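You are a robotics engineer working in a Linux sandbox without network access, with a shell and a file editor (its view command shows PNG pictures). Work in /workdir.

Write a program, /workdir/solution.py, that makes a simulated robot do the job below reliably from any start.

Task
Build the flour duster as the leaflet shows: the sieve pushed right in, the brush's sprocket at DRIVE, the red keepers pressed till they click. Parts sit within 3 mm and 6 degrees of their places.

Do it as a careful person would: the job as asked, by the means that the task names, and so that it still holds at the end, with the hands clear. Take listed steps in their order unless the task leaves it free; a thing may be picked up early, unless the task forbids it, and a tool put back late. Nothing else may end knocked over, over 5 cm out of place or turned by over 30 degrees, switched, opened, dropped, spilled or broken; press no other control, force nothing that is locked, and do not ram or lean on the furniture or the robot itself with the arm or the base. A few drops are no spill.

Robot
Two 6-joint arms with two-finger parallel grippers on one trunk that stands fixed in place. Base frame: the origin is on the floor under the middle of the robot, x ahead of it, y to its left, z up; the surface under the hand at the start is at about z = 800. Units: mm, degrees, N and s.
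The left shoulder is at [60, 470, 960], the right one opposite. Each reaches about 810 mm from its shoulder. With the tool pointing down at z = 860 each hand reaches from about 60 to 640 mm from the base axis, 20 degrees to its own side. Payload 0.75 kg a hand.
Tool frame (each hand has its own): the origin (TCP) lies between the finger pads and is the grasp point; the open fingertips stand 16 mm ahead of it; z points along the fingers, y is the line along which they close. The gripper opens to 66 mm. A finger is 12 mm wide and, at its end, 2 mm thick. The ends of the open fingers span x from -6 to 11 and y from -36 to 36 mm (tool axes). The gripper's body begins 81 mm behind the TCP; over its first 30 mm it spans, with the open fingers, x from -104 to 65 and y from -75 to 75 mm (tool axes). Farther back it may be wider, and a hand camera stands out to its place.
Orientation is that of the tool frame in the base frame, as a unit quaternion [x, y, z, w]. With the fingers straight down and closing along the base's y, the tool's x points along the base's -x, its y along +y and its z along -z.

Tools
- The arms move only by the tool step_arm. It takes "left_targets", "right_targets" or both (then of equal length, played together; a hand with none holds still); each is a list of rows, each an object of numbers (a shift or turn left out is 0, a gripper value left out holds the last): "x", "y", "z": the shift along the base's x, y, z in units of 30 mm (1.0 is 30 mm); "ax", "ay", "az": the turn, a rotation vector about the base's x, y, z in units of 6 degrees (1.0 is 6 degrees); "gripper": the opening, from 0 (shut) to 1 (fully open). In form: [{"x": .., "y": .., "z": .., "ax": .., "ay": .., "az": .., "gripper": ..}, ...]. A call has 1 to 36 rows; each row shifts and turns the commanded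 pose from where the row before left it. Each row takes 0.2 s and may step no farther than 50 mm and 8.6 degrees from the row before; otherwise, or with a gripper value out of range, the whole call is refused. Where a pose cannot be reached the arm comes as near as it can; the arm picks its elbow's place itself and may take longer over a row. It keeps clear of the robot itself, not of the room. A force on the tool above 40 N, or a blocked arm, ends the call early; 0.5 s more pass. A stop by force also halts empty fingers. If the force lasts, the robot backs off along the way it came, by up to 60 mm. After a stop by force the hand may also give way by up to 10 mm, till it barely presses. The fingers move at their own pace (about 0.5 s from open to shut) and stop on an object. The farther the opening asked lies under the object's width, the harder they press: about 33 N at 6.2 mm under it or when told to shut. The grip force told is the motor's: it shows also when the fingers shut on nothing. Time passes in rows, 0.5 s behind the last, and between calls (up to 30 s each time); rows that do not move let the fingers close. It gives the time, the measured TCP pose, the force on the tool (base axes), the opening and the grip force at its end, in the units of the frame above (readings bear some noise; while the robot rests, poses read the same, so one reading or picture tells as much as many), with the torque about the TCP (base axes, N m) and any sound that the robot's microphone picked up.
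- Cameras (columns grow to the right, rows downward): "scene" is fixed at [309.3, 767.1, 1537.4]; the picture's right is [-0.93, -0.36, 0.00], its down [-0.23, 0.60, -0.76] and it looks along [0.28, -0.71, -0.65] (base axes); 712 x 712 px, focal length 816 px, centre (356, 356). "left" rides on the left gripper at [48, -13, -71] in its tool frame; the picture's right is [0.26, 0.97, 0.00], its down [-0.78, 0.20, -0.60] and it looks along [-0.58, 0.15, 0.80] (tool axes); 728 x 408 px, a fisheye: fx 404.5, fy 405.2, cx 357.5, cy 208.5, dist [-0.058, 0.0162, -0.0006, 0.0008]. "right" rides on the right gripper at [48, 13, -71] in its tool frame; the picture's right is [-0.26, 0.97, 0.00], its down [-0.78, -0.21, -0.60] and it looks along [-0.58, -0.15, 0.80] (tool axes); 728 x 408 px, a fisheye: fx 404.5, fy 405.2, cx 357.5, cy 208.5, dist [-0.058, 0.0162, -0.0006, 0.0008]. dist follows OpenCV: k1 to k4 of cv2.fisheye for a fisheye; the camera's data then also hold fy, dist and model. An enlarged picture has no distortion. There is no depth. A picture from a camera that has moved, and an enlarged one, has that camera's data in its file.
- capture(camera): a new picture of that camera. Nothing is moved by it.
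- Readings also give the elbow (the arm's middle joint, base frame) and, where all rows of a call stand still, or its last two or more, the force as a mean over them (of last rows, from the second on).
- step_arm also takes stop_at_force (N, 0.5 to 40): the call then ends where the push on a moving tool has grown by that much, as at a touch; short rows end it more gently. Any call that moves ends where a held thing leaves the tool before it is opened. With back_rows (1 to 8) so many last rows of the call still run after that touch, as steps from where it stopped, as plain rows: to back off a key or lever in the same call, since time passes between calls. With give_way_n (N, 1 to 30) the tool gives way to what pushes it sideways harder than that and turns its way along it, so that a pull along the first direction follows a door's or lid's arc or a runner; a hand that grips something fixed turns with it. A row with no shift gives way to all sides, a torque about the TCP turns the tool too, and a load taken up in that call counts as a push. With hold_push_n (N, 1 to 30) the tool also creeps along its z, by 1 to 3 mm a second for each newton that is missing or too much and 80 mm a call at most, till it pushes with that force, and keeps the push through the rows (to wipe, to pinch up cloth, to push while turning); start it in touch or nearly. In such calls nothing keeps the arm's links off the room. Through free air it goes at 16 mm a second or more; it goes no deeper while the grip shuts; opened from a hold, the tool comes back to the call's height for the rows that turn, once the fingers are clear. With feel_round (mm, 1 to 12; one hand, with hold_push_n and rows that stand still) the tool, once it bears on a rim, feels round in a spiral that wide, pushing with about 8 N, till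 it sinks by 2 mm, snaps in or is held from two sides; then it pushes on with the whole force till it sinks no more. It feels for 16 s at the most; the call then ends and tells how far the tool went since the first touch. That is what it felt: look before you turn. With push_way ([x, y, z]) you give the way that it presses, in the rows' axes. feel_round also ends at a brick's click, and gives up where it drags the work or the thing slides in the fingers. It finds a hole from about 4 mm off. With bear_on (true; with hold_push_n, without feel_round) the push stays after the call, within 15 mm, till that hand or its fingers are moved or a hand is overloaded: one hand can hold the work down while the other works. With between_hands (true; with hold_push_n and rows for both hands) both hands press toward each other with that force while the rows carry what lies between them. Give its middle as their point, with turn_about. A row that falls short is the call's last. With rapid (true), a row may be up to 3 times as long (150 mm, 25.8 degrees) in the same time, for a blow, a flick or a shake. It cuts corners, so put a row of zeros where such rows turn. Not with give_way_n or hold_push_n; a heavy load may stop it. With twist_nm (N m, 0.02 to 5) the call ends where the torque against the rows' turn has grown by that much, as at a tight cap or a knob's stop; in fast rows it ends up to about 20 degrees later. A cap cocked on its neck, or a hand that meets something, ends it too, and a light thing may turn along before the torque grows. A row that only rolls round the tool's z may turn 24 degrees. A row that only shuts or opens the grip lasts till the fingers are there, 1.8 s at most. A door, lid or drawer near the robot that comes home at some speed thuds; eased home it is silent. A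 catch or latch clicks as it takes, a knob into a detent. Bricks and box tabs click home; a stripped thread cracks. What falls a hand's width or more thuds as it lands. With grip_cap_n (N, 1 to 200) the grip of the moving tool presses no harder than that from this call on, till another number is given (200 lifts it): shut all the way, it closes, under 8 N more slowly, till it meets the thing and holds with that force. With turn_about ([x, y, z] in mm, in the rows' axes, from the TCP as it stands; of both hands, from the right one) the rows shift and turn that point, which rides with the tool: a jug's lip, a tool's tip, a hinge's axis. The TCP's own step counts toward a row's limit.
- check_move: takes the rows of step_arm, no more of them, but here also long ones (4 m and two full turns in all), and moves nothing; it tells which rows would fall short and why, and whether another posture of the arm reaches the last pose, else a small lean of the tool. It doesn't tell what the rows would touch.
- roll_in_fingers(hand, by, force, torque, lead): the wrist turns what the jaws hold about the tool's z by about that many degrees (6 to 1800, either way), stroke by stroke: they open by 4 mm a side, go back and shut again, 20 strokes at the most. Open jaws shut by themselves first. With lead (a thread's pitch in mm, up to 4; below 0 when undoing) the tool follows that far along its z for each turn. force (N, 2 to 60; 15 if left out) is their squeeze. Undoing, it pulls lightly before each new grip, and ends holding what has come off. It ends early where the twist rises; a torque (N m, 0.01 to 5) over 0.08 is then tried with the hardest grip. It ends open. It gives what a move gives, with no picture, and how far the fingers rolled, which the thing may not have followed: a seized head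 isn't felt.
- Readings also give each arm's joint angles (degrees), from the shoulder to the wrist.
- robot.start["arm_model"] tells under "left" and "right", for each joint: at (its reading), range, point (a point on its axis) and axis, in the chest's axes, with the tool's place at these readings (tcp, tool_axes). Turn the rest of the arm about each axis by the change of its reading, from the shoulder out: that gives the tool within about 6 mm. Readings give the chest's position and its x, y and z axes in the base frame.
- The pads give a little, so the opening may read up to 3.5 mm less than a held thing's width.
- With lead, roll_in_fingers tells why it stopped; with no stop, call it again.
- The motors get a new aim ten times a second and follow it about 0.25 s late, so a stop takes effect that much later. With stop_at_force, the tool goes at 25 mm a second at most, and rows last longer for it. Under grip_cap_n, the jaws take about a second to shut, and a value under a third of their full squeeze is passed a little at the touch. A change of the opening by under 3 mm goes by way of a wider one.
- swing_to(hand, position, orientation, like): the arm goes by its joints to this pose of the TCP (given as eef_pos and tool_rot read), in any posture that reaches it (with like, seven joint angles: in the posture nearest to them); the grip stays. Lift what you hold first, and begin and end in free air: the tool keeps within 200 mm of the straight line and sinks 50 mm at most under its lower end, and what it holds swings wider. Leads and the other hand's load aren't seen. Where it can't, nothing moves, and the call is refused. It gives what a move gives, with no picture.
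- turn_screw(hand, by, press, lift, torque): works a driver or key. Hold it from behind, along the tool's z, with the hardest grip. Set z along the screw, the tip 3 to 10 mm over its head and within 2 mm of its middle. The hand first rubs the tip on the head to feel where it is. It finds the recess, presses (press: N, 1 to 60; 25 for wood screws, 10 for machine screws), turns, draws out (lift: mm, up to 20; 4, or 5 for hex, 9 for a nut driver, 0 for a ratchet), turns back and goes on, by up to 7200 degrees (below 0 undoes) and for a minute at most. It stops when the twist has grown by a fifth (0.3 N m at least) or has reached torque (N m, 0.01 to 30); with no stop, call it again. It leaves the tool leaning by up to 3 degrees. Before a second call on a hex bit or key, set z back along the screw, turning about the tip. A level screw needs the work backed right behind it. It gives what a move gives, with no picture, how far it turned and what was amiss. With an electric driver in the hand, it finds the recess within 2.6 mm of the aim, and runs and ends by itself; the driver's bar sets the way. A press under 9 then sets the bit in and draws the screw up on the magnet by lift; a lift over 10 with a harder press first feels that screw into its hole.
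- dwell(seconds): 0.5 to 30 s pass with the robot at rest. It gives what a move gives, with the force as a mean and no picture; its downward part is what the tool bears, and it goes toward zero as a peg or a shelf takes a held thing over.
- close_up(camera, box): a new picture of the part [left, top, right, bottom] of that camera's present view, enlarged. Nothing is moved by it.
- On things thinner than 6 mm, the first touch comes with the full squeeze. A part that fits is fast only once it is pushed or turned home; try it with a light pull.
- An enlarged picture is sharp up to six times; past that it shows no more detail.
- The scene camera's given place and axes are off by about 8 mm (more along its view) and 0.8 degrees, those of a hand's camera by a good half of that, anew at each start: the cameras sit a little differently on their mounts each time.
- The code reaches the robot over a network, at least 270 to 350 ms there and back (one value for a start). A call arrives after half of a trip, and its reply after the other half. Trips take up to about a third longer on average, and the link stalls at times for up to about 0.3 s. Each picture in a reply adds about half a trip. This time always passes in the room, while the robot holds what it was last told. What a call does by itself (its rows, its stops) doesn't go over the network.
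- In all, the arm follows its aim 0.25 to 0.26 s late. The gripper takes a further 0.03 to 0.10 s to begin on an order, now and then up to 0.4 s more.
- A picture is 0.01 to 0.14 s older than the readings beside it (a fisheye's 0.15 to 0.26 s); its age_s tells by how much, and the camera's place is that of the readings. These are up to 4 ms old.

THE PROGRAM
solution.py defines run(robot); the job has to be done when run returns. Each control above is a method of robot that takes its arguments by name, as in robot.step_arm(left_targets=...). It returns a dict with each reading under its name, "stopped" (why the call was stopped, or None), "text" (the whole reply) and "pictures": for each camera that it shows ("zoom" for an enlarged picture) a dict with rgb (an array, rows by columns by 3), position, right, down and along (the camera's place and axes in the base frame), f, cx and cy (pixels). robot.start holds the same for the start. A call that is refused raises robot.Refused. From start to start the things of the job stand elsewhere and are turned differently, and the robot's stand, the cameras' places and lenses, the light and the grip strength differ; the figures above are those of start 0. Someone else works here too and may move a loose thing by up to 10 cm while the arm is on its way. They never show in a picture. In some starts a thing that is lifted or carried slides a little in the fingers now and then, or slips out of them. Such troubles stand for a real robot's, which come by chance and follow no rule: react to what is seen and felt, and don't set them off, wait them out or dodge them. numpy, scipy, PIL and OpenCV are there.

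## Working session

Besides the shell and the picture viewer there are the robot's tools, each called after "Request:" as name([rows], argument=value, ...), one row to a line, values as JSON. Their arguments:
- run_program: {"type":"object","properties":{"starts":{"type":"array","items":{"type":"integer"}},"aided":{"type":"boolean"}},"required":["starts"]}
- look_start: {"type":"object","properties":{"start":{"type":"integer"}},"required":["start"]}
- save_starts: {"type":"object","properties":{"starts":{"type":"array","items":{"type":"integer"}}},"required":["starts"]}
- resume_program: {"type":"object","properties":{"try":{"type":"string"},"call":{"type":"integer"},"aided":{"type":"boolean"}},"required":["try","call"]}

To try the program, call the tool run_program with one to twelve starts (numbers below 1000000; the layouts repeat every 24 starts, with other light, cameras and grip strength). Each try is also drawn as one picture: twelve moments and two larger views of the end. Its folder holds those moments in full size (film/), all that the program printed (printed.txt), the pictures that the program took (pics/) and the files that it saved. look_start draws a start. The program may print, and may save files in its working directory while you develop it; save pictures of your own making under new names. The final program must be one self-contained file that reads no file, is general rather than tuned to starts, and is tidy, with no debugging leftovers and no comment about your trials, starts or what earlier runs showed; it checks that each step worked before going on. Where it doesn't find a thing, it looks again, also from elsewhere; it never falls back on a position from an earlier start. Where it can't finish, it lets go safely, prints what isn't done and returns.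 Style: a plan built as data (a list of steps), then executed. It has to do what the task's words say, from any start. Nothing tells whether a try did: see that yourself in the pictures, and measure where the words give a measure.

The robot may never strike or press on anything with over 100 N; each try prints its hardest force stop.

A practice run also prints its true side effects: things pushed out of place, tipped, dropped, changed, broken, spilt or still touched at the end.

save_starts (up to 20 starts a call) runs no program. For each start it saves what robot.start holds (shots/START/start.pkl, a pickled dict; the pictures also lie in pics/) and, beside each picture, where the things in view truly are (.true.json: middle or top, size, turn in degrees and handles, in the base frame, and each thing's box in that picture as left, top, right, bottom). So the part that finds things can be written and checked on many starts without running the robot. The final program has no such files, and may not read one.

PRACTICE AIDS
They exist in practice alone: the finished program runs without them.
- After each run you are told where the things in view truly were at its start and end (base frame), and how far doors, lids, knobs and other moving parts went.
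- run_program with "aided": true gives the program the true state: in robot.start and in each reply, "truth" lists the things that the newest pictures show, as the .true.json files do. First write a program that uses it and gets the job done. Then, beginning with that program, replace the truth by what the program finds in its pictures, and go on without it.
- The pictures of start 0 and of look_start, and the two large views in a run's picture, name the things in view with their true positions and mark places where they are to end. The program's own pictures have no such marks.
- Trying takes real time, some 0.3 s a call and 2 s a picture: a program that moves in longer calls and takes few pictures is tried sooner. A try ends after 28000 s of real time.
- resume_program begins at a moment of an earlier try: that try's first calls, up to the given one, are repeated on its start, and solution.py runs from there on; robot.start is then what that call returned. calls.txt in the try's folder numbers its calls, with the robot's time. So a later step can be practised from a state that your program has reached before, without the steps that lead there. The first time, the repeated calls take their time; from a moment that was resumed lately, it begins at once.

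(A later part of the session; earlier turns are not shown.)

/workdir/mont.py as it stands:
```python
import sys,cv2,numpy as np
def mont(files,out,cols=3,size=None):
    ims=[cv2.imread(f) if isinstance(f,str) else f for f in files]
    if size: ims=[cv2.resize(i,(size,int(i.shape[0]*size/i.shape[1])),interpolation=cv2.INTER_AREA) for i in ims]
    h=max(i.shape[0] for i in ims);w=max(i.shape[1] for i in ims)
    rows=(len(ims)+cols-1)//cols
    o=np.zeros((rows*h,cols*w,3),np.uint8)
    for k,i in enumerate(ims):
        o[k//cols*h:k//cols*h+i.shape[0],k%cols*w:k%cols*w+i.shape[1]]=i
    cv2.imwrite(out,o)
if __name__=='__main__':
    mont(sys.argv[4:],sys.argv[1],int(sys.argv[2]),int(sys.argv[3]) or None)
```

```bash
cd /workdir && sed -n 401,760p src/f_skills.py; cat src/g_main.py
```

```text
        if clearance([thing.solid], self.barred_to(thing), 12) < 12:
            return True
        if thing.part not in SMALL:
            return False
        now = self.trough.pose
        self.put(self.trough, self.work)
        shut_off = not self.within_reach(thing)
        self.put(self.trough, now)
        return shut_off and self.within_reach(thing)

    def take_stock(self):
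        """Finds what has been lost from sight, and after a setback the trough anew."""
        if self.trough_doubted:
            self.examine(self.trough)
            self.trough_doubted = False
        self.survey(self.things)

    def bring_trough(self):
        """Slides the trough to where both hands reach it, after clearing its way and the room before its front."""
        self.take_stock()
        middle = np.array(WORK) + X * max(128 - self.inset(np.array(WORK)), 0)
        goals = [middle + (dx, dy, 0) for dx in (0, -10, 15) for dy in (0, -30, -15, 15, 30)]
        for _ in range(16):
            path = self.haul_path(goals)
            self.work, goals = path[-1], [np.r_[path[-1][:2, 3], WORK[2]]]
            self.reserved = [(OUTLINE, T) for T in path[::-2]] + [(FOREGROUND, self.work)]
            held = [arm.load for arm in self.arms if arm.load]
            in_way = [thing for thing in self.loose(self.trough) if thing.seat is None and self.in_way(thing)]
            if held or in_way:
                thing = (held or sorted(in_way, key=lambda thing: thing.pose[0, 3]))[0]
                if not held:
                    self.examine(thing)
                if held or self.in_way(thing):
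                    self.put_aside(thing, self.fitting_of(thing))
            elif self.trough.near(self.work, 14, 7):
                self.work = self.trough.pose
                return
            else:
                self.slide_trough(path)
        raise Setback('the trough does not come')

    def keep_trough(self):
        """Brings the trough back if it has got away from its stand."""
        self.take_stock()
        if not self.trough.near(self.work, 35, 12):
            self.bring_trough()

    # ---- fitting

    def view_of_trough(self, camera, thing, fitting, shoves=(0,)):
        """A picture of a thing at the trough, in which the trough is measured and then counts as hiding it.
        shoves: how far the trough may have been pushed back."""
        mouth = self.trough.pose @ shift(fitting.seat[0, 3], 0, 70)
        points = np.vstack([around(mouth[:3, 3], thing.part.solid.radius + 30), corners_of([thing.solid])])
        picture = self.picture(camera, points, thing, self.trough)
        hiders = picture.hiders
        picture.hiders = hiders + [thing.solid]
        T, edges = best_of(close_fit(TROUGH.solid, picture, levelled(self.trough.pose) @ shift(y=shove),
                                     (2.5, 2.5, 1, 0.25, 0.25, 1.5 if shove else 0.7), mouth) for shove in shoves)
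        if edges < 0.25:
            raise Setback('the trough is not where it was')
        self.put(self.trough, T)
        picture.hiders = hiders + [self.trough.solid]
        return picture

    def tool_at(self, arm, fitting, twin, offset):
        return self.trough.pose @ shift(*offset) @ fitting.seat @ twin @ inverse(arm.hold)

    def watch(self, arms, thing, distance, rays=()):
        """Takes a hand's camera to where it sees most of a thing at the trough, from another side than these rays."""
        mouth = apply(self.trough.pose, (0, 0, 60))
        place = thing.middle if thing.part.solid.radius < 50 else (thing.middle + mouth) / 2
        ranked = []
        for rank, (arm, T) in enumerate(itertools.islice(self.viewpoints(self.trough, arms, place, distance, 75), 40)):
            eye, hiders = apply(T @ arm.fix, arm.lens.camera[:3, 3]), hand_at(T, WIDE)[:2]
            hiders += self.other(arm).solids()[:3] if self.other(arm).load else []
            cost = rank / 8 + sum(12 * max(unit(place - eye) @ self.trough.pose[:3, :3] @ ray, 0) ** 4 for ray in rays)
            for weight, (solid, S), others in ((14, thing.solid, [self.trough.solid]), (5, self.trough.solid, [])):
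                points = apply(S, solid.points[solid.edges_seen(apply(inverse(S), eye), 100)])
                seen = arm.lens.shows(arm.lens.project(apply(inverse(T @ arm.fix), points)), 10)
                for hider, H in hiders + others:
                    seen &= ~hider.hides(apply(inverse(H), points), apply(inverse(H), eye), 1)
                cost -= weight * seen.mean()
            ranked.append((cost, arm, T))
        for _, arm, T in sorted(ranked, key=first):
            if self.gets_past(arm, T):
                self.travel(arm, T, WIDE)
                return arm
        raise Setback('no hand finds a place to look from')

    def sighting(self, thing, camera):
        """The thing's pose and the direction in which it is seen, in the trough's frame."""
        return Sighting(inverse(self.trough.pose) @ thing.pose, unit(thing.middle - camera.eye) @ self.trough.pose[:3, :3])

    def line_up(self, arm, fitting, twin):
        """Holds a part before its place and measures both in the same pictures. Gives the camera."""
        thing, camera = arm.load, arm
        doubt = (2.5, 2.5, 2.5, 1.5, 4, 1.5) if fitting.watched else (1.5, 0.6, 1.5, 1.5, 4, 1.5)
        for _ in range(3):
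            hover, sightings = self.tool_at(arm, fitting, twin, fitting.hover), []
            self.travel(arm, hover)
            thing.pose = arm.tcp @ arm.hold
            for _ in range(max(fitting.watched, 1)):
                if fitting.watched:
                    camera = self.watch([self.other(arm)], thing, 290, [ray for _, ray in sightings])
                if not self.measure_hold(arm, self.view_of_trough(camera, thing, fitting), doubt):
                    raise Setback('the %s cannot be made out in the fingers' % thing.name)
                sightings.append(self.sighting(thing, camera))
            arm.hold = inverse(arm.tcp) @ thing.part.tidy(self.trough.pose @ fused(sightings))
            if (not self.enters(fitting, twin, Grip(inverse(arm.hold), arm.width + 1.3, 0, 0), -1.5 * bool(fitting.watched))
                    or arm.strain(self.tool_at(arm, fitting, twin, fitting.ready)) == np.inf):
                raise Setback('the %s has shifted in the fingers' % thing.name)
            if max(gap(hover, self.tool_at(arm, fitting, twin, fitting.hover))) < 14:
                return camera
        raise Setback('the %s does not lie still in the fingers' % thing.name)

    def enter(self, arm, fitting, twin, camera):
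        """Puts the part's tip into its place; if it bears on the rim, it feels its way in."""
        thing, way = arm.load, -self.trough.pose[:3, :3] @ fitting.out
        ready = self.tool_at(arm, fitting, twin, fitting.ready)

        def lag():
            return arm.miss(self.tool_at(arm, fitting, twin, fitting.inside[-1])) @ way

        arm.home_in(ready, way, self.trough.pose[:3, :3], fitting.slack)
        try:
            start = shift(*way * (arm.miss(ready) @ way)) @ arm.tcp
            path = [shift(*self.trough.pose[:3, :3] @ np.subtract(at, fitting.ready)) @ start for at in fitting.inside]
            arm.go(*path, pace=5, pressing=True)
            if thing.part is SIEVE:
                thing.pose = arm.tcp @ arm.hold
                self.view_of_trough(camera, thing, fitting, (0, 8, 16, 24, 32))
            elif 5 < lag() < 10:
                arm.go(path[-1], pace=5, pressing=True)
            if lag() > 6 and thing.part in SMALL:
                arm.feel_in(way)
            if lag() > 6:
                raise Setback('the %s does not go in' % thing.name)
        except Setback:
            arm.relax()
            arm.go(shift(*way * (arm.miss(ready) @ way - 15)) @ arm.tcp, pace=6)
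            raise

    def press_home(self, arm, fitting, twin):
        """Pushes on, harder each time, till the part is home or clicks, and lets go."""
        thing, way = arm.load, -self.trough.pose[:3, :3] @ fitting.out
        home, seated = (self.tool_at(arm, fitting, twin, at) for at in (fitting.home, (0, 0, 0)))
        home = shift(*way * (arm.miss(home) @ way)) @ arm.tcp
        with contextlib.suppress(Setback):
            for _ in range(5 if thing.part is KEEPER else 3):
                arm.go(home, pace=5, pressing=True)
                if self.clicked() if thing.part is KEEPER else min(arm.miss(seated) @ way, arm.miss(home) @ way) < 1.8:
                    break
            arm.relax(keep=thing.part is KEEPER)
        self.leave(arm, fitting, twin)
        if thing.part is KEEPER:
            thing.latched, self.link.heard = self.clicked(), []

    def lay_in(self, arm, fitting, twin):
        """Lines a part up over its place, takes it straight down as far as is safe, and lets it sink in."""
        ready, axes = self.tool_at(arm, fitting, twin, fitting.ready), self.trough.pose[:3, :3]
        for _ in range(3):
            if arm.home_in(ready, -Z, axes, fitting.slack):
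                for at in fitting.inside:
                    arm.go(shift(z=min(arm.miss(self.tool_at(arm, fitting, twin, at))[2], 0)) @ arm.tcp, pace=4)
                if not fitting.inside or (np.abs(arm.miss(ready) @ axes)[:2] < 1.4).all():
                    return self.leave(arm, fitting, twin)
                arm.go(shift(z=22) @ arm.tcp)
        raise Setback('the %s cannot be held steady over its place' % arm.load.name)

    def leave(self, arm, fitting, twin):
        """Lets go of a part that is in."""
        if arm.emptied:
            raise Setback('the %s has slipped out of the fingers' % arm.load.name)
        arm.load.seat = fitting.seat @ twin
        self.release(arm, arm.width + fitting.spare, 50)
        self.put(self.trough, self.trough.pose)

    def clicked(self):
        return self.link.heard[-1:] in (['snap'], ['click'])

    def listen(self):
        """After a pop no keeper counts as clicked in any more."""
        for thing in self.things:
            thing.latched &= 'pop' not in self.link.heard
        self.link.heard = []

    def inspect(self, thing, fitting, camera):
        """Measures a fitted part. Gives a sighting, if it is there."""
        picture = self.view_of_trough(camera, thing, fitting, (0, 8, 16) if thing.part is SIEVE else (0,))
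        solid, seated = thing.solid
        about = pose(self.trough.pose[:3, :3], thing.middle)
        doubt = (1.5, 4, 0.8, 0.7, 0.5, 0.7) if thing.part is SIEVE else (1.5, 1.5, 4, 3.5, 1.5, 1.5)
        T, edges = best_of(close_fit(solid, picture, shift(*about[:3, :3] @ fitting.out * short) @ seated, doubt, about)
                           for short in (0, 4, 9, 16))
        thing.pose = thing.part.tidy(T)
        return [self.sighting(thing, camera)] if edges > 0.28 else []

    def insert(self, fitting):
        """Takes a part, if need be by way of the table, and puts it in. Gives the camera that sees it there."""
        spare = [thing for thing in self.things if thing.part is fitting.part and thing.seat is None]
        thing = max(spare, key=lambda thing: (bool(self.holder(thing)), self.within_reach(thing), thing.pose[1, 3]))
        self.listen()
        for _ in range(5):
            self.keep_trough()
            holder = self.holder(thing)
            if not holder:
                self.examine(thing)
            move = None if holder and holder.setbacks > 1 else self.move_in(thing, fitting)
            if move:
                arm, grip, twin = move
                if not holder:
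                    self.take(thing, arm, grip)
                    self.lift(arm)
                camera = self.line_up(arm, fitting, twin)
                if thing.part in LAID:
                    self.lay_in(arm, fitting, twin)
                else:
                    self.enter(arm, fitting, twin, camera)
                    self.press_home(arm, fitting, twin)
                return camera
            self.put_aside(thing, fitting)
        raise Setback('the %s cannot be brought into a good grip' % thing.name)

    def press_again(self, thing, fitting):
        """Grips a fitted part anew and presses it home; a keeper is eased out first, so that it clicks again."""
        twin = inverse(fitting.seat) @ thing.seat
        for arm, grip, _ in self.moves(thing, np.array([self.trough.pose @ thing.seat]), np.zeros(1), 0.5):
            if self.enters(fitting, twin, grip):
                self.listen()
                self.take(thing, arm, grip)
                if thing.part is KEEPER:
                    arm.go(shift(z=5) @ arm.tcp, pace=5)
                self.press_home(arm, fitting, twin)
                return
        raise Setback('no hand can press the %s home' % thing.name)

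    def centre_brush(self, thing, fitting):
        """Takes the brush by its sprocket and slides it along till its shoulders are between the bearings."""
        moves = self.moves(thing, np.array([self.trough.pose @ thing.seat]), np.zeros(1), 3, SPROCKET_GRIPS)
        if not moves:
            raise Setback('no hand reaches the sprocket')
        arm, grip, _ = moves[0]
        seen = inverse(self.trough.pose) @ thing.pose
        self.travel(arm, thing.pose @ grip.pose @ shift(z=-BEFORE), grip.opening)
        self.view_of_trough(arm, thing, fitting)
        thing.pose = self.trough.pose @ seen
        self.close_on(thing, arm, grip)
        along = self.trough.pose[:3, 0] * -np.sign(seen[0, 3])
        goal = shift(*along * abs(seen[0, 3])) @ arm.tcp
        for _ in range(4):
            if arm.miss(goal) @ along > 0.7:
                arm.go(goal, pace=2, pressing=True)
        self.leave(arm, fitting._replace(spare=12), np.eye(4))

    def occupant(self, fitting):
        fitted = (thing for thing in self.things if thing.seat is not None)
        return next((thing for thing in fitted if gap(thing.seat, fitting.seat)[0] < 1), None)

    def fit(self, fitting):
        """Puts a part in, unless it is there already, and makes sure that it sits."""
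        self.keep_trough()
        camera = None if self.occupant(fitting) else self.insert(fitting)
        thing = self.occupant(fitting)
        for _ in range(3):
            short, aside = self.verdict(thing, fitting, camera)
            self.listen()
            if short < 1.8 and aside < 2.5 and (thing.latched or thing.part is not KEEPER):
                thing.pose = self.trough.pose @ thing.seat
                return
            if thing.part is BRUSH and short < 15 and aside < 12:
                self.centre_brush(thing, fitting)
            elif aside < (7 if thing.part is SIEVE else 2.5) and thing.part not in LAID:
                self.press_again(thing, fitting)
            else:
                thing.seat = None
                break
            camera = None
        if thing.part is not BRUSH:
            thing.seat = None
        raise Setback('the %s does not sit in its place' % thing.name)

    def verdict(self, thing, fitting, camera):
        """A fitted part's misfit; a bad one is borne out by a look from another side."""
        sightings, rays, short, aside = [], [], 0, np.inf
        while len(sightings) <= max(fitting.watched, 1) and len(rays) < 4 and (short > 1.8 or aside > 2.5):
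            camera = camera or self.watch(self.arms, thing, 150 + 1.2 * thing.part.solid.radius, rays)
            sightings += self.inspect(thing, fitting, camera)
            rays, camera = rays + [self.sighting(thing, camera).ray], None
            if len(sightings) >= max(fitting.watched, 1):
                short, aside = self.misfit(thing, fitting, fused(sightings))
        return short, aside

    def secure(self, keepers, lid):
        """If a keeper has popped out since it clicked: the lid off, the keepers in again, the lid on."""
        self.listen()
        self.take_stock()
        if not all(self.occupant(fitting) and self.occupant(fitting).latched for fitting in keepers):
            cover = next(thing for thing in self.things if thing.part is lid.part)
            if cover.seat is not None or self.holder(cover) or gap(cover.pose, self.trough.pose @ lid.seat)[0] < 40:
                cover.seat = None
                if not self.holder(cover):
                    self.examine(cover)
                self.put_aside(cover, lid)
            for fitting in keepers:
                self.fit(fitting)
        self.fit(lid)
        if not all(self.occupant(fitting).latched for fitting in keepers):
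            raise Setback('a keeper has popped out')

    def misfit(self, thing, fitting, T):
        """How far a part at T in the trough stands short of its seat, and how far it is off otherwise."""
        solid, thing.pose = thing.part.solid, self.trough.pose @ T
        miss = apply(T, solid.middle) - apply(thing.seat, solid.middle)
        askew = angle_between(T[:3, 0], thing.seat[:3, 0]) if thing.part.round else gap(T, thing.seat)[1]
        return miss @ fitting.out, max(norm(np.cross(miss, fitting.out)), askew / 1.6)

    def lose(self, arm):
        """Notes that a hand is empty. A part that has fallen right over its place is looked for there first."""
        thing, fell = arm.load, inverse(self.trough.pose) @ arm.tcp @ arm.hold
        due = next((fitting for fitting in self.fittings if not self.occupant(fitting)), self.fittings[-1])
        thing.pose, thing.strayed, arm.load = None, True, None
        for seat in [due.seat @ twin for twin in thing.part.twins if due.part is thing.part]:
            if norm((fell - seat)[:2, 3]) < 0.3 * thing.part.solid.radius and angle_between(fell[:3, 0], seat[:3, 0]) < 20:
                thing.seat, thing.pose = seat, self.trough.pose @ seat

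    def recover(self):
        """After a setback: notes what is still in the fingers."""
        self.trough_doubted = True
        for arm in self.arms:
            with contextlib.suppress(Setback):
                arm.send([{'x': 0.0}])
                if arm.load and arm.emptied:
                    self.lose(arm)
                elif arm.load:
                    arm.load.pose, arm.setbacks = arm.tcp @ arm.hold, arm.setbacks + 1

    def give_up(self):
        """Sets down what the hands hold and takes them away."""
        for _ in range(3):
            try:
                for arm in self.arms:
                    if arm.load:
                        self.put_aside(arm.load, None)
                return self.stand_clear()
            except TROUBLES:
                self.recover()
from f_skills import *
# ---------------------------------------------------------------- the plan

SIEVE_IN = Fitting(SIEVE, shift(0, -23.7, 29.5), -Y, (0, -92, 10), (0, -75, 6), [(0, -71, -1.5), (0, -42, -1.5)],
                   (0, 3, -0.5), (1.3, 4, 1.3), 10, 1)
BEARINGS_IN = [Fitting(BEARING, shift(x, 0, 42.3), Z, (-x / 4, 0, 100), Z * 50, [Z * 32], Z * -4, (0.4, 0.4, 4), 6, 0)
               for x in (-94, 94)]
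BRUSH_IN = Fitting(BRUSH, shift(0, 0, 56.3), Z, Z * 62, Z * 35.5, [], Z * 32, (0.7, 2, 3.5), 4, 2)
KEEPERS_IN = [Fitting(KEEPER, shift(x, 0, 60.5), Z, (-x / 4, 0, 82), Z * 32, [Z * 14], Z * -5, (0.4, 0.4, 4), 6, 0)
              for x in (-94, 94)]
LID_ON = Fitting(LID, shift(0, 0, 80), Z, Z * 38, Z * 20, [Z * 9], Z * 0, (0.7, 0.6, 5), 12, 2)
FITTINGS = [SIEVE_IN, *BEARINGS_IN, BRUSH_IN, *KEEPERS_IN, LID_ON]

PLAN = [
    ('align the left camera', lambda job: job.align_camera(job.left)),
    ('align the right camera', lambda job: job.align_camera(job.right)),
    ('measure the arms', lambda job: job.measure_arms()),
    ('find the parts', lambda job: job.find_parts()),
    ('bring the trough within reach', lambda job: job.bring_trough()),
    ('push the sieve in', lambda job: job.fit(SIEVE_IN)),
    ('seat the bearing opposite DRIVE', lambda job: job.fit(BEARINGS_IN[0])),
    ('seat the bearing at DRIVE', lambda job: job.fit(BEARINGS_IN[1])),
    ('lay the brush in', lambda job: job.fit(BRUSH_IN)),
    ('click in the keeper opposite DRIVE', lambda job: job.fit(KEEPERS_IN[0])),
    ('click in the keeper at DRIVE', lambda job: job.fit(KEEPERS_IN[1])),
    ('check that the sieve is still right in', lambda job: job.fit(SIEVE_IN)),
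    ('put the lid on', lambda job: job.secure(KEEPERS_IN, LID_ON)),
    ('take the hands away', lambda job: job.stand_clear()),
]


def carry_out(job, name, step, tries=12):
    for _ in range(tries):
        try:
            step(job)
            return True
        except TROUBLES as trouble:
            print('%s: %s' % (name, trouble))
            job.recover()
    return False


def run(robot):
    job = Builder(robot, FITTINGS)
    for done, (name, step) in enumerate(PLAN):
        if not carry_out(job, name, step):
            job.give_up()
            print('Not done: ' + ', '.join(name for name, _ in PLAN[done:]))
            return
    print('The flour duster is built.')
```

```bash
cd /workdir && cat runs/049_start101/printed.txt | tail -20; wc -l runs/049_start101/trace.txt; awk '/== step.*sieve/{f=1} f' runs/049_start101/trace.txt | cut -c1-170 | head -90; cat dev/hooks.py
```

```text
110 runs/049_start101/trace.txt
[83 181s] == step 5 push the sieve in
[86 190s] spot sieve left 1.69 (714.5 311.5 18.2 y90.8 t0.4) err [-6.5  1.5  1.2] y-0 tilt 0 0.3s
[86 190s] move_aside 0.1s
[86 190s] take sieve left w32 pad [  0. -28.   9.] tilt 38 q [-16.  58.  46.  16.  40. -26.]
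[88 193s] refine sieve edges 0.50 rating 1.40 (713.5 311.0 19.7 y91.0 t1.0) moved 1.9 0.7 err [-7.6  1.   2.7] y0 tilt 0
[90 197s]   push lag [ 0.9 -2.5  1.6] F [-13.6, 4.5, 2.0] w 47.8
[92 200s]   reach 2 [-0.5 -0.4 -1.1] (1.3, 2)
[93 201s]   took w 31.5
[94 203s] set_down sieve (370.0 280.0 -0.5 y-75.0 t0.0) q [-22.  33.  99. -22.  80. 154.]
[96 210s] hold sieve True 0.51 w31.5 moved [-0.6  0.5  0.6 -1.  -2.8 -0.4] err [-6.2 -0.3  2.4] y2 tilt 7
[97 213s]   reach 1 [ 0.8  0.2 -0.4] (3,)
[98 214s]   push lag [ 0.8 -0.5 -2.4] F [-0.7, 0.3, 8.2] w 31.5
[103 225s] spot sieve left 1.71 (369.4 280.5 -0.3 y-75.9 t0.9) err [-6.6  0.5 -0.3] y0 tilt 0 0.5s
[103 225s] take sieve left w32 pad [  0. -38.   9.] tilt 1 q [-36.  14. 122.   1.  44. -51.]
[105 229s] refine sieve edges 0.62 rating 2.00 (370.3 281.1 -0.8 y-75.8 t0.7) moved 1.2 0.3 err [-5.8  1.1 -0.8] y0 tilt 0
[107 232s]   reach 1 [-0.3 -0.1  0.4] (2,)
[108 234s]   push lag [ 1.2 -1.1  0.1] F [1.7, -0.4, 3.7] w 47.7
[109 235s]   reach 1 [-0.4 -0.7 -1.2] (1.3, 2)
[110 237s]   took w 31.5
[111 239s] insert sieve q [-52.  31.  87.   0.  63.  -0.]
[114 247s] trough by right 0.46 moved [ 0.2  0.1  2.6 -0.2  0.  -0.2] (384.7 51.8 2.2 y-142.4 t0.2) err [-3.3  2.6  2.2] y-0 tilt 0
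[114 247s] hold sieve True 0.52 w31.5 moved [ 0.5  2.  -4.5  0.4  0.6  0.4] err [-4.1  1.3  4.2] y0 tilt 2
[114 247s]   ray [-0.77, -0.43, -0.48]
[114 247s] FORCED DROP ('sieve', (20, 100, 75))
[119 257s] PRINT push the sieve in: forced drop
[124 266s] spot trough right 1.86 (399.7 28.2 1.2 y-141.3 t0.3) err [-3.3  1.9  1.2] y-0 tilt 0 0.5s
[126 270s] trough by right 0.39 moved [ 1.   0.2  1.6 -0.3  0.  -0. ] (399.7 27.9 1.5 y-141.3 t0.3) err [-3.1  1.6  1.5] y-0 tilt 0
[126 270s] INSPECT sieve right 0.21 [  0.4 -14.8   0.1  -0.5   0.3   0. ] err [ 42.4 -39.6  14.3] y1 tilt 19
[126 270s]   ray [-0.58, 0.11, -0.81]
[129 279s] trough by left 0.51 moved [ 3.6  1.  -2.9  0.3  0.1  0.2] (397.7 24.8 -1.2 y-141.1 t0.1) err [-5.3 -1.3 -1.2] y-0 tilt 0
[129 279s] INSPECT sieve left 0.20 [-0.8 -6.9 -0.3  0.2 -0.1 -0.7] err [ 46.  -47.9  11. ] y0 tilt 19
[129 279s]   ray [0.41, 0.42, -0.81]
[131 283s] trough by left 0.46 moved [-0.9 -0.1  0.  -0.   0.   0. ] (398.4 25.4 -1.2 y-141.1 t0.2) err [-4.7 -0.7 -1.2] y-0 tilt 0
[131 283s] INSPECT sieve left 0.21 [  0.3 -17.8  -0.4   0.4  -0.3   0.9] err [ 39.1 -39.5  11. ] y2 tilt 19
[131 283s]   ray [-0.07, 0.59, -0.8]
[134 292s] trough by right 0.51 moved [-2.6 -1.8  2.4 -0.3 -0.  -0.3] (399.1 28.5 1.1 y-141.4 t0.4) err [-3.8  2.2  1.1] y-0 tilt 0
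[134 292s]   ray [-0.67, -0.15, -0.72]
[134 292s] INSPECT sieve right 0.34 [-0.2 -0.   0.1 -0.   0.  -0.1] err [ 51.5 -50.1  13.8] y1 tilt 19
[134 292s]   ray [-0.67, -0.15, -0.72]
[134 292s]   MISFIT [0.  0.2] [-0.2 -0.   0.1 -0.   0.  -0.1]
[134 292s] == step 6 seat the bearing opposite DRIVE
[134 292s] cpu 37
"""dev harness: logging, checkpoints, resume. solution.py = `from hooks import run` + settings"""
import os
os.environ['OMP_NUM_THREADS']=os.environ['OPENBLAS_NUM_THREADS']='1'
import sys,pickle,time,traceback,shutil,io,glob,builtins
if not os.path.exists('src'): shutil.copytree('/workdir/src','src',ignore=shutil.ignore_patterns('__pycache__'))
sys.path.insert(0,os.path.abspath('src'))
import g_main,f_skills,e_world,d_arm,c_vision,b_models
from g_main import *
cv2.setNumThreads(1)
np.set_printoptions(precision=1,suppress=True,linewidth=200)
LOG=open('trace.txt','w',buffering=1);S=type('S',(),{})();S.n=0;S.t=0;S.truth=[];S.pic=0;S.last=None
def say(*a): print('[%d %.0fs]'%(S.n,S.t),*a,file=LOG)
NAMES={id(v):k for k,v in vars(b_models).items() if isinstance(v,(Part,Solid))}
NAMES.update({id(v.solid):k+'.solid' for k,v in vars(b_models).items() if isinstance(v,Part)})
class Robot:
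    def __init__(s,r): s.r=r;s.start=r.start;s.Refused=r.Refused;s.f=open('moves.pkl','wb')
    def __getattr__(s,name):
        def call(**k):
            r=getattr(s.r,name)(**k);S.n+=1;S.t=r.get('time_s',S.t)
            if 'pictures' in r and r.get('truth') is not None and r['pictures']: S.truth=r['truth']
            if r.get('stopped'): say('STOPPED',r['stopped'])
            if r.get('heard'): say('SOUND',r['heard'])
            for q in r:
                if 'reach' in q: say('OUT OF REACH',r[q])
            pickle.dump((S.n,name,k,{a:b for a,b in r.items() if a!='pictures'}),s.f);s.f.flush()
            return r
        return call
def vec(T): return np.r_[T[:3,3],rotvec(T)]
def where(T): return '(%.1f %.1f %.1f y%.1f t%.1f)'%(*(T[:3,3]-(0,0,800)),heading(T[:,0]),angle_between(T[:3,2],Z))
TN={'trough':'trough','sieve':'drawer','bearing':'shaft bearing','keeper':'keeper','brush':'roller','lid':'duster lid'}
OFF={'trough':(0,0,44),'brush':(5,0,0),'sieve':(0,0,7),'lid':(0,0,16)}
def err(name,part,T):
    c=apply(T,OFF.get(name,part.solid.middle));ts=[t for t in S.truth if t['name'].endswith(TN[name])]
    if not ts: return ''
    t=min(ts,key=lambda t:norm(t['centre']-c));per=360/len(part.twins)
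    return 'err %s y%.0f tilt %s'%(c-t['centre'],(heading(T[:,0])-t['yaw']+per/2)%per-per/2,t.get('tilt'))
def shot(picture,items,tag):
    S.pic+=1;os.makedirs('fits',exist_ok=True);im=picture.rgb[:,:,::-1].copy()
    for solid,T in items:
        for a in outline(solid,picture,T,500)[1]: cv2.circle(im,tuple(np.round((a-.5)*8).astype(int)),7,(255,255,0),-1,cv2.LINE_AA,3)
    name='fits/%03d_%s'%(S.n,tag);cv2.imwrite(name+'.jpg',im,[1,88])
    pickle.dump(dict(rgb=cv2.imencode('.png',picture.rgb)[1],camera=picture.camera,focal=picture.focal,centre=picture.centre,fisheye=picture.fisheye,covered=cv2.imencode('.png',picture.covered)[1],
        hiders=[(NAMES.get(id(s)) or 'FINGERS[%d]'%FINGERS.index(s),T) for s,T in picture.hiders],items=[(NAMES[id(s)],T) for s,T in items]),open(name+'.pkl','wb'))
def wrap_(cls,name,after=None,before=None):
    if not hasattr(cls,name): return
    f=getattr(cls,name)
    def g(*a,**k):
        if before: before(*a,**k)
        t=time.process_time();r=f(*a,**k)
        if after: S.dt=time.process_time()-t;after(r,*a,**k)
        return r
    setattr(cls,name,g)
def keep(r,*a,**k): S.last=r
wrap_(World,'picture',keep)
def seen(tag):
    def f(r,job,thing,cam,*a,**k):
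        say(tag,thing.name,cam.name,'%.2f'%r[0],where(r[1]),err(thing.name,thing.part,r[1]),'%.1fs'%S.dt);shot(S.last,[(thing.part.solid,r[1])],tag+'_'+thing.name)
    return f
wrap_(World,'spot',seen('spot'))
def ff(r,solid,picture,T0,*a,**k):
    thing=sys._getframe(2).f_locals['thing']
    say('refine',thing.name,'edges %.2f rating %.2f'%(r[1],rating(thing.part,picture,r[0],r[1])),where(r[0]),'moved %.1f %.1f'%gap(T0,thing.part.tidy(r[0])),err(thing.name,thing.part,r[0]));shot(picture,[(solid,r[0])],'refine_'+thing.name)
wrap_(f_skills,'free_fit',ff)
wrap_(World,'calibrate',lambda r,job,s:say('calib %.2f'%r,job.left.offsets,job.right.offsets,where(job.trough.pose),'%.1fs'%S.dt))
wrap_(World,'find_parts',lambda r,job:say('ROOM',where(job.room)))
wrap_(World,'align_camera',lambda r,job,arm:say('fix',arm.name,vec(arm.fix)))
def hb(job,arm,*a,**k): S.hold=arm.hold
def ha(r,job,arm,*a,**k):
    say('hold',arm.load.name,r,'%.2f'%S.best,'w%.1f'%arm.width,'moved',np.r_[apply(arm.hold@inverse(S.hold),PAD)-PAD,rotvec(arm.hold@inverse(S.hold))],err(arm.load.name,arm.load.part,arm.load.pose));shot(S.last,[arm.load.solid],'hold_'+arm.load.name)
wrap_(Builder,'measure_hold',ha,hb)
def cf(r,*a,**k): S.best=r[1]
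wrap_(f_skills,'close_fit',cf)
wrap_(Builder,'inspect',None)
_bo=f_skills.best_of
def bo(x):
    S.best=0;x=list(x);r=_bo(x);S.best=max(S.best,r[1]);return r
def bo(x):
    old=getattr(S,'best',0);r=_bo(x);S.best=r[1] if sys._getframe(1).f_code.co_name!='measure_hold' else max(old,r[1]);return r
f_skills.best_of=bo
def lb(job,*a,**k): S.tr=job.trough.pose
def la(r,job,cam,thing,*a,**k):
    at=pose(job.trough.pose[:3,:3],thing.middle)
    say('trough by',cam.name,'%.2f'%S.best,'moved',vec(inverse(at)@job.trough.pose@inverse(S.tr)@at),where(job.trough.pose),err('trough',TROUGH,job.trough.pose))
    h=r.hiders;r.hiders=h[:-1]+[thing.solid];shot(r,[job.trough.solid],'lineup');r.hiders=h
wrap_(Builder,'view_of_trough',la,lb)
def ia(r,job,thing,f,cam):
    say('INSPECT',thing.name,cam.name,'%.2f'%S.best,vec(inverse(job.trough.pose@thing.seat)@thing.pose),err(thing.name,thing.part,thing.pose));shot(S.last,[thing.solid],'inspect')
wrap_(Builder,'inspect',ia)
wrap_(Builder,'misfit',lambda r,job,t,f,T:say('  MISFIT',np.array(r),vec(inverse(t.seat)@T)))
wrap_(Builder,'enter',None,lambda job,arm,*a:say('  fused',err(arm.load.name,arm.load.part,arm.tcp@arm.hold),'trough',err('trough',TROUGH,job.trough.pose)))
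wrap_(Builder,'sighting',lambda r,*a:say('  ray',r.ray.round(2).tolist()))
def sb(arm,*a,**k): S.n0=S.n
wrap_(Arm,'reach',lambda r,arm,T,*a,**k:S.n>S.n0 and say('  reach',S.n-S.n0,arm.miss(T)@T[:3,:3],a),sb)
wrap_(Arm,'home_in',lambda r,arm,T,way,axes,*a,**k:say('  home_in',r,S.n-S.n0,arm.miss(T)@axes,rotvec(T@inverse(arm.tcp))),sb)
wrap_(Builder,'leave',None,lambda job,arm,f,tw:arm.load.part in LAID and say('  LEAVE',arm.load.name,-arm.miss(job.tool_at(arm,f,tw,(0,0,0)))@job.trough.pose[:3,:3]))
wrap_(World,'gets_past',lambda r,*a:r or say('  NOT PAST %.1fs'%S.dt))
wrap_(Builder,'centre_brush',None,lambda *a:say('CENTRE BRUSH'))
wrap_(Builder,'free_up',None,lambda job,t:say('FREE UP',t.name))
wrap_(Builder,'press_again',None,lambda *a:say('PRESS AGAIN'))
wrap_(Arm,'feel_in',lambda r,arm,*a,**k:say('  FEEL',[l for l in arm.reply['text'].split('\n') if not l.startswith(('left','right','chest','time'))]))
def fa(r,arm,path,*a,**k):
    if k.get('pressing'): say('  push lag',path[-1][:3,3]-arm.tcp[:3,3],'F',arm.reply[arm.name+'_contact_force'],'w',arm.width)
wrap_(Arm,'follow',fa)
def tk(job,thing,arm,g): say('take',thing.name,arm.name,'w%.0f'%g.width,'pad',apply(g.pose,PAD),'tilt %.0f'%angle_between((thing.pose@g.pose)[:3,2],-Z),'q',arm.backward(thing.pose@g.pose).round())
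wrap_(Builder,'take',lambda r,job,thing,arm,g:say('  took w',arm.width),tk)
wrap_(Builder,'set_down',None,lambda job,arm,T:say('set_down',arm.load.name,where(T),'q',arm.backward(T@inverse(arm.hold)).round()))
wrap_(Builder,'move_aside',lambda r,*a:say('move_aside %.1fs'%S.dt))
wrap_(Builder,'stroke',lambda r,job,path:say('stroke',len(r.goal),'of',len(path),'to',where(r.goal[-1]),'goal',where(path[-1])))
wrap_(Builder,'line_up',None,lambda job,arm,f,tw:say('insert',arm.load.name,'q',arm.backward(job.trough.pose@f.seat@tw@inverse(arm.hold)).round()))
class Pk(pickle.Pickler):
    def persistent_id(s,o):
        if isinstance(o,Robot): return 'robot'
        if o is FITTINGS: return 'FITTINGS'
        if isinstance(o,Fitting): return 'FITTINGS[%d]'%[id(f) for f in FITTINGS].index(id(o))
        if isinstance(o,Picture): return ('lens',o.camera,dict(rgb=np.zeros((*o.size[::-1],3),np.uint8)[:0].tolist(),size=o.size,f=o.focal[0],fy=o.focal[1],cx=o.centre[0],cy=o.centre[1],dist=o.fisheye,model='fisheye' if o.fisheye is not None else None))
        return NAMES.get(id(o)) if isinstance(o,(Part,Solid)) else None
class Un(pickle.Unpickler):
    def persistent_load(s,k):
        if k=='robot': return S.robot
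        if k[0]=='lens': return Picture({**k[2],'rgb':np.zeros((*k[2]['size'][::-1],3),np.uint8)},k[1])
        return eval(k)
def checkpoint(job,i): Pk(open('ck_%d.pkl'%i,'wb')).dump((job,S.n));say('== step',i,PLAN[i][0] if i<len(PLAN) else 'end')
def printed(*a):
    if sys.exc_info()[0] not in (None,Setback): say('Error',traceback.format_exc())
    say('PRINT',*a)
    if not S.quiet: builtins.print(*a)
g_main.print=f_skills.print=e_world.print=printed
def main(robot,resume=None,upto=99,extra=None,quiet=False,begin=None,tries=6):
    S.robot=robot=Robot(robot);i0=0;S.quiet=quiet
    try:
        if resume:
            d,i0=resume;job,S.n=Un(open('/workdir/runs/%s/ck_%d.pkl'%(d,i0),'rb')).load()
        else: job=Builder(robot,FITTINGS)
        if begin: begin(job)
        for i,(name,step) in list(enumerate(PLAN))[i0:upto]:
            checkpoint(job,i)
            if not carry_out(job,name,step,tries):
                printed('Not done:',name)
                if hasattr(job,'give_up'): job.give_up()
                break
        else: checkpoint(job,i+1) if upto>i0 else 0
        if extra: extra(job)
    except Exception:
        say(traceback.format_exc());print(traceback.format_exc()[-500:])
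    say('cpu %.0f'%time.process_time())
def forced_drops(table):
    """dev: let go of a part at its hover pose, once, to practise the recovery"""
    start=int(os.getcwd().split('start')[-1]);todo=[table[start]] if start in table else []
    def after(r,job,arm,f,tw):
        if todo and arm.load.name==todo[0][0]:
            say('FORCED DROP',todo[0]);off=todo.pop()[1]
            if any(off): arm.go(shift(*job.trough.pose[:3,:3]@off)@arm.tcp)
            arm.jaws(arm.width+14);arm.go(shift(z=25)@arm.tcp);arm.jaws(0);arm.go(shift(z=-25)@arm.tcp);raise Setback('forced drop')
    return lambda job: wrap_(Builder,'line_up',after)
def wrong_views(table):
    """dev: spoil the n-th sighting of the trough"""
    start=int(os.getcwd().split('start')[-1]);n=[0];f=World.spot
    def spot(job,thing,*a):
        s,T=f(job,thing,*a)
        if sys._getframe(1).f_code.co_name=='note':
            n[0]+=1
            if n[0] in table[start]: say('SPOILT');T=shift(7,-3,0.5)@T
        return s,T
    World.spot=spot
wrap_(Builder,'clinging',lambda r,job,t,arm:(say('CLINGING' if r else 'free',r,'%.1fs'%S.dt),shot(S.last,[t.solid],'cling%d_'%r+t.name)))
wrap_(Thing,'way_up',lambda r,t,p,T:t.part is KEEPER and say('  way_up','%.2f'%t.footing,'FLIP' if r[:3,2]@T[:3,2]<0 else ''))
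def regrips(count):
    """dev: many grips across the bearing's length"""
    def f(job):
        chance=np.random.default_rng(int(os.getcwd().split('start')[-1]))
        thing=min((t for t in job.things if t.part is BEARING),key=lambda t:t.pose[0,3])
        def once(job):
            holder=job.holder(thing)
            if holder: return job.put_aside(thing,None)
            job.examine(thing);solid=BEARING.solid
            rests=[UPRIGHT] if thing.pose[2,2]<0.6 else [LYING[0]]
            lying=np.array([pose(R,(*-(R@solid.middle)[:2],-(solid.corners@R[2]).min())) for R in turns(rests,15)])
            spots=np.array([shift(x,y,TABLE) for x in range(290,420,30) for y in range(100,380,40)])
            places=(spots[:,None]@lying).reshape(-1,4,4)
            places=places[np.minimum(job.free_at(places[:,:3,3],job.obstacles(thing)+job.fence),job.inset(places[:,:3,3]))>45]
            gs=[g for g in BEARING.grips if g.width==32 and g.cost<5]
            for m in job.moves(thing,places,chance.uniform(0,3,len(places)),5,gs):
                if job.has_room(thing,places[m.goal],m.grip,8):
                    job.take(thing,m.arm,m.grip);job.lift(m.arm);job.set_down(m.arm,places[m.goal]);return
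            job.put_aside(thing,job.fitting_of(thing))
        for i in range(count):
            checkpoint(job,99);carry_out(job,'regrip',once,2)
    return f
def map_body(job):
    """dev: which tool poses are refused"""
    chance=np.random.default_rng(int(os.getcwd().split('start')[-1]));out=[]
    job.stand_clear()
    for arm in job.arms:
        job.travel(arm,pose(aimed(0,0),(420,200*arm.sign,950)));n=0
        while n<350:
            z=chance.choice([815,830,880,950,1030]);T=pose(aimed(chance.uniform(-90,90),chance.uniform(0,60),chance.uniform(-180,180)),(chance.uniform(150,400),chance.uniform(-150,450)*arm.sign,z))
            if arm.strain(T)>12 or apply(T,-Z*WRIST)[0]>260: continue
            n+=1;A=arm.reading;step=np.r_[(T[:3,3]-A[:3,3])/30,rotvec(T@inverse(A))/6]
            try: r=S.robot.r.check_move(**{arm.name+'_targets':[dict(zip(('x','y','z','ax','ay','az'),map(float,step)))]})['text']
            except S.robot.Refused as e: r='REFUSED %s'%e
            out.append((arm.name,T,arm.backward(T,0),r))
        job.park(arm)
    pickle.dump(out,open('body.pkl','wb'))
def drill(table):
    start=int(os.getcwd().split('start')[-1])
    return dict(quiet=True,tries=5,begin=forced_drops(table),upto={'sieve':6,'bearing':7,'brush':9,'keeper':10}.get(table.get(start,[0])[0],99))
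```

```bash
cd /workdir && cat dev/fp.py; ls runs/049_start101/fits | tail -12; python mont.py v/a.png 4 400 runs/049_start101/fits/*inspect.jpg; ls runs/*/fits/*inspect.pkl | wc -l
```

```text
"""load a saved fit picture"""
import sys,pickle; sys.path.insert(0,'/workdir/src')
from f_skills import *
np.set_printoptions(precision=2,suppress=True,linewidth=200)
def load(f):
    d=pickle.load(open(f,'rb'))
    p=Picture(dict(rgb=cv2.imdecode(d['rgb'],1),f=d['focal'][0],fy=d['focal'][1],cx=d['centre'][0],cy=d['centre'][1],dist=d['fisheye'],model='fisheye' if d['fisheye'] is not None else None),d['camera'])
    p.covered=cv2.imdecode(d['covered'],0);p.hiders=[(eval(n),T) for n,T in d['hiders']]
    return p,[(eval(n),T) for n,T in d['items']]
def draw(p,items,z=1):
    im=cv2.resize(p.rgb[:,:,::-1],None,fx=z,fy=z,interpolation=cv2.INTER_CUBIC).copy()
    for k,(solid,T) in enumerate(items):
        for a in outline(solid,p,T,700)[1]: cv2.circle(im,tuple(np.round((a*z-.5)*8).astype(int)),7,[(255,255,0),(0,0,255),(0,255,0)][k%3],-1,cv2.LINE_AA,3)
    return im
def vec(T): return np.r_[T[:3,3],rotvec(T)]
129_inspect.jpg
129_inspect.pkl
129_lineup.jpg
129_lineup.pkl
131_inspect.jpg
131_inspect.pkl
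131_lineup.jpg
131_lineup.pkl
134_inspect.jpg
134_inspect.pkl
134_lineup.jpg
134_lineup.pkl
782
```

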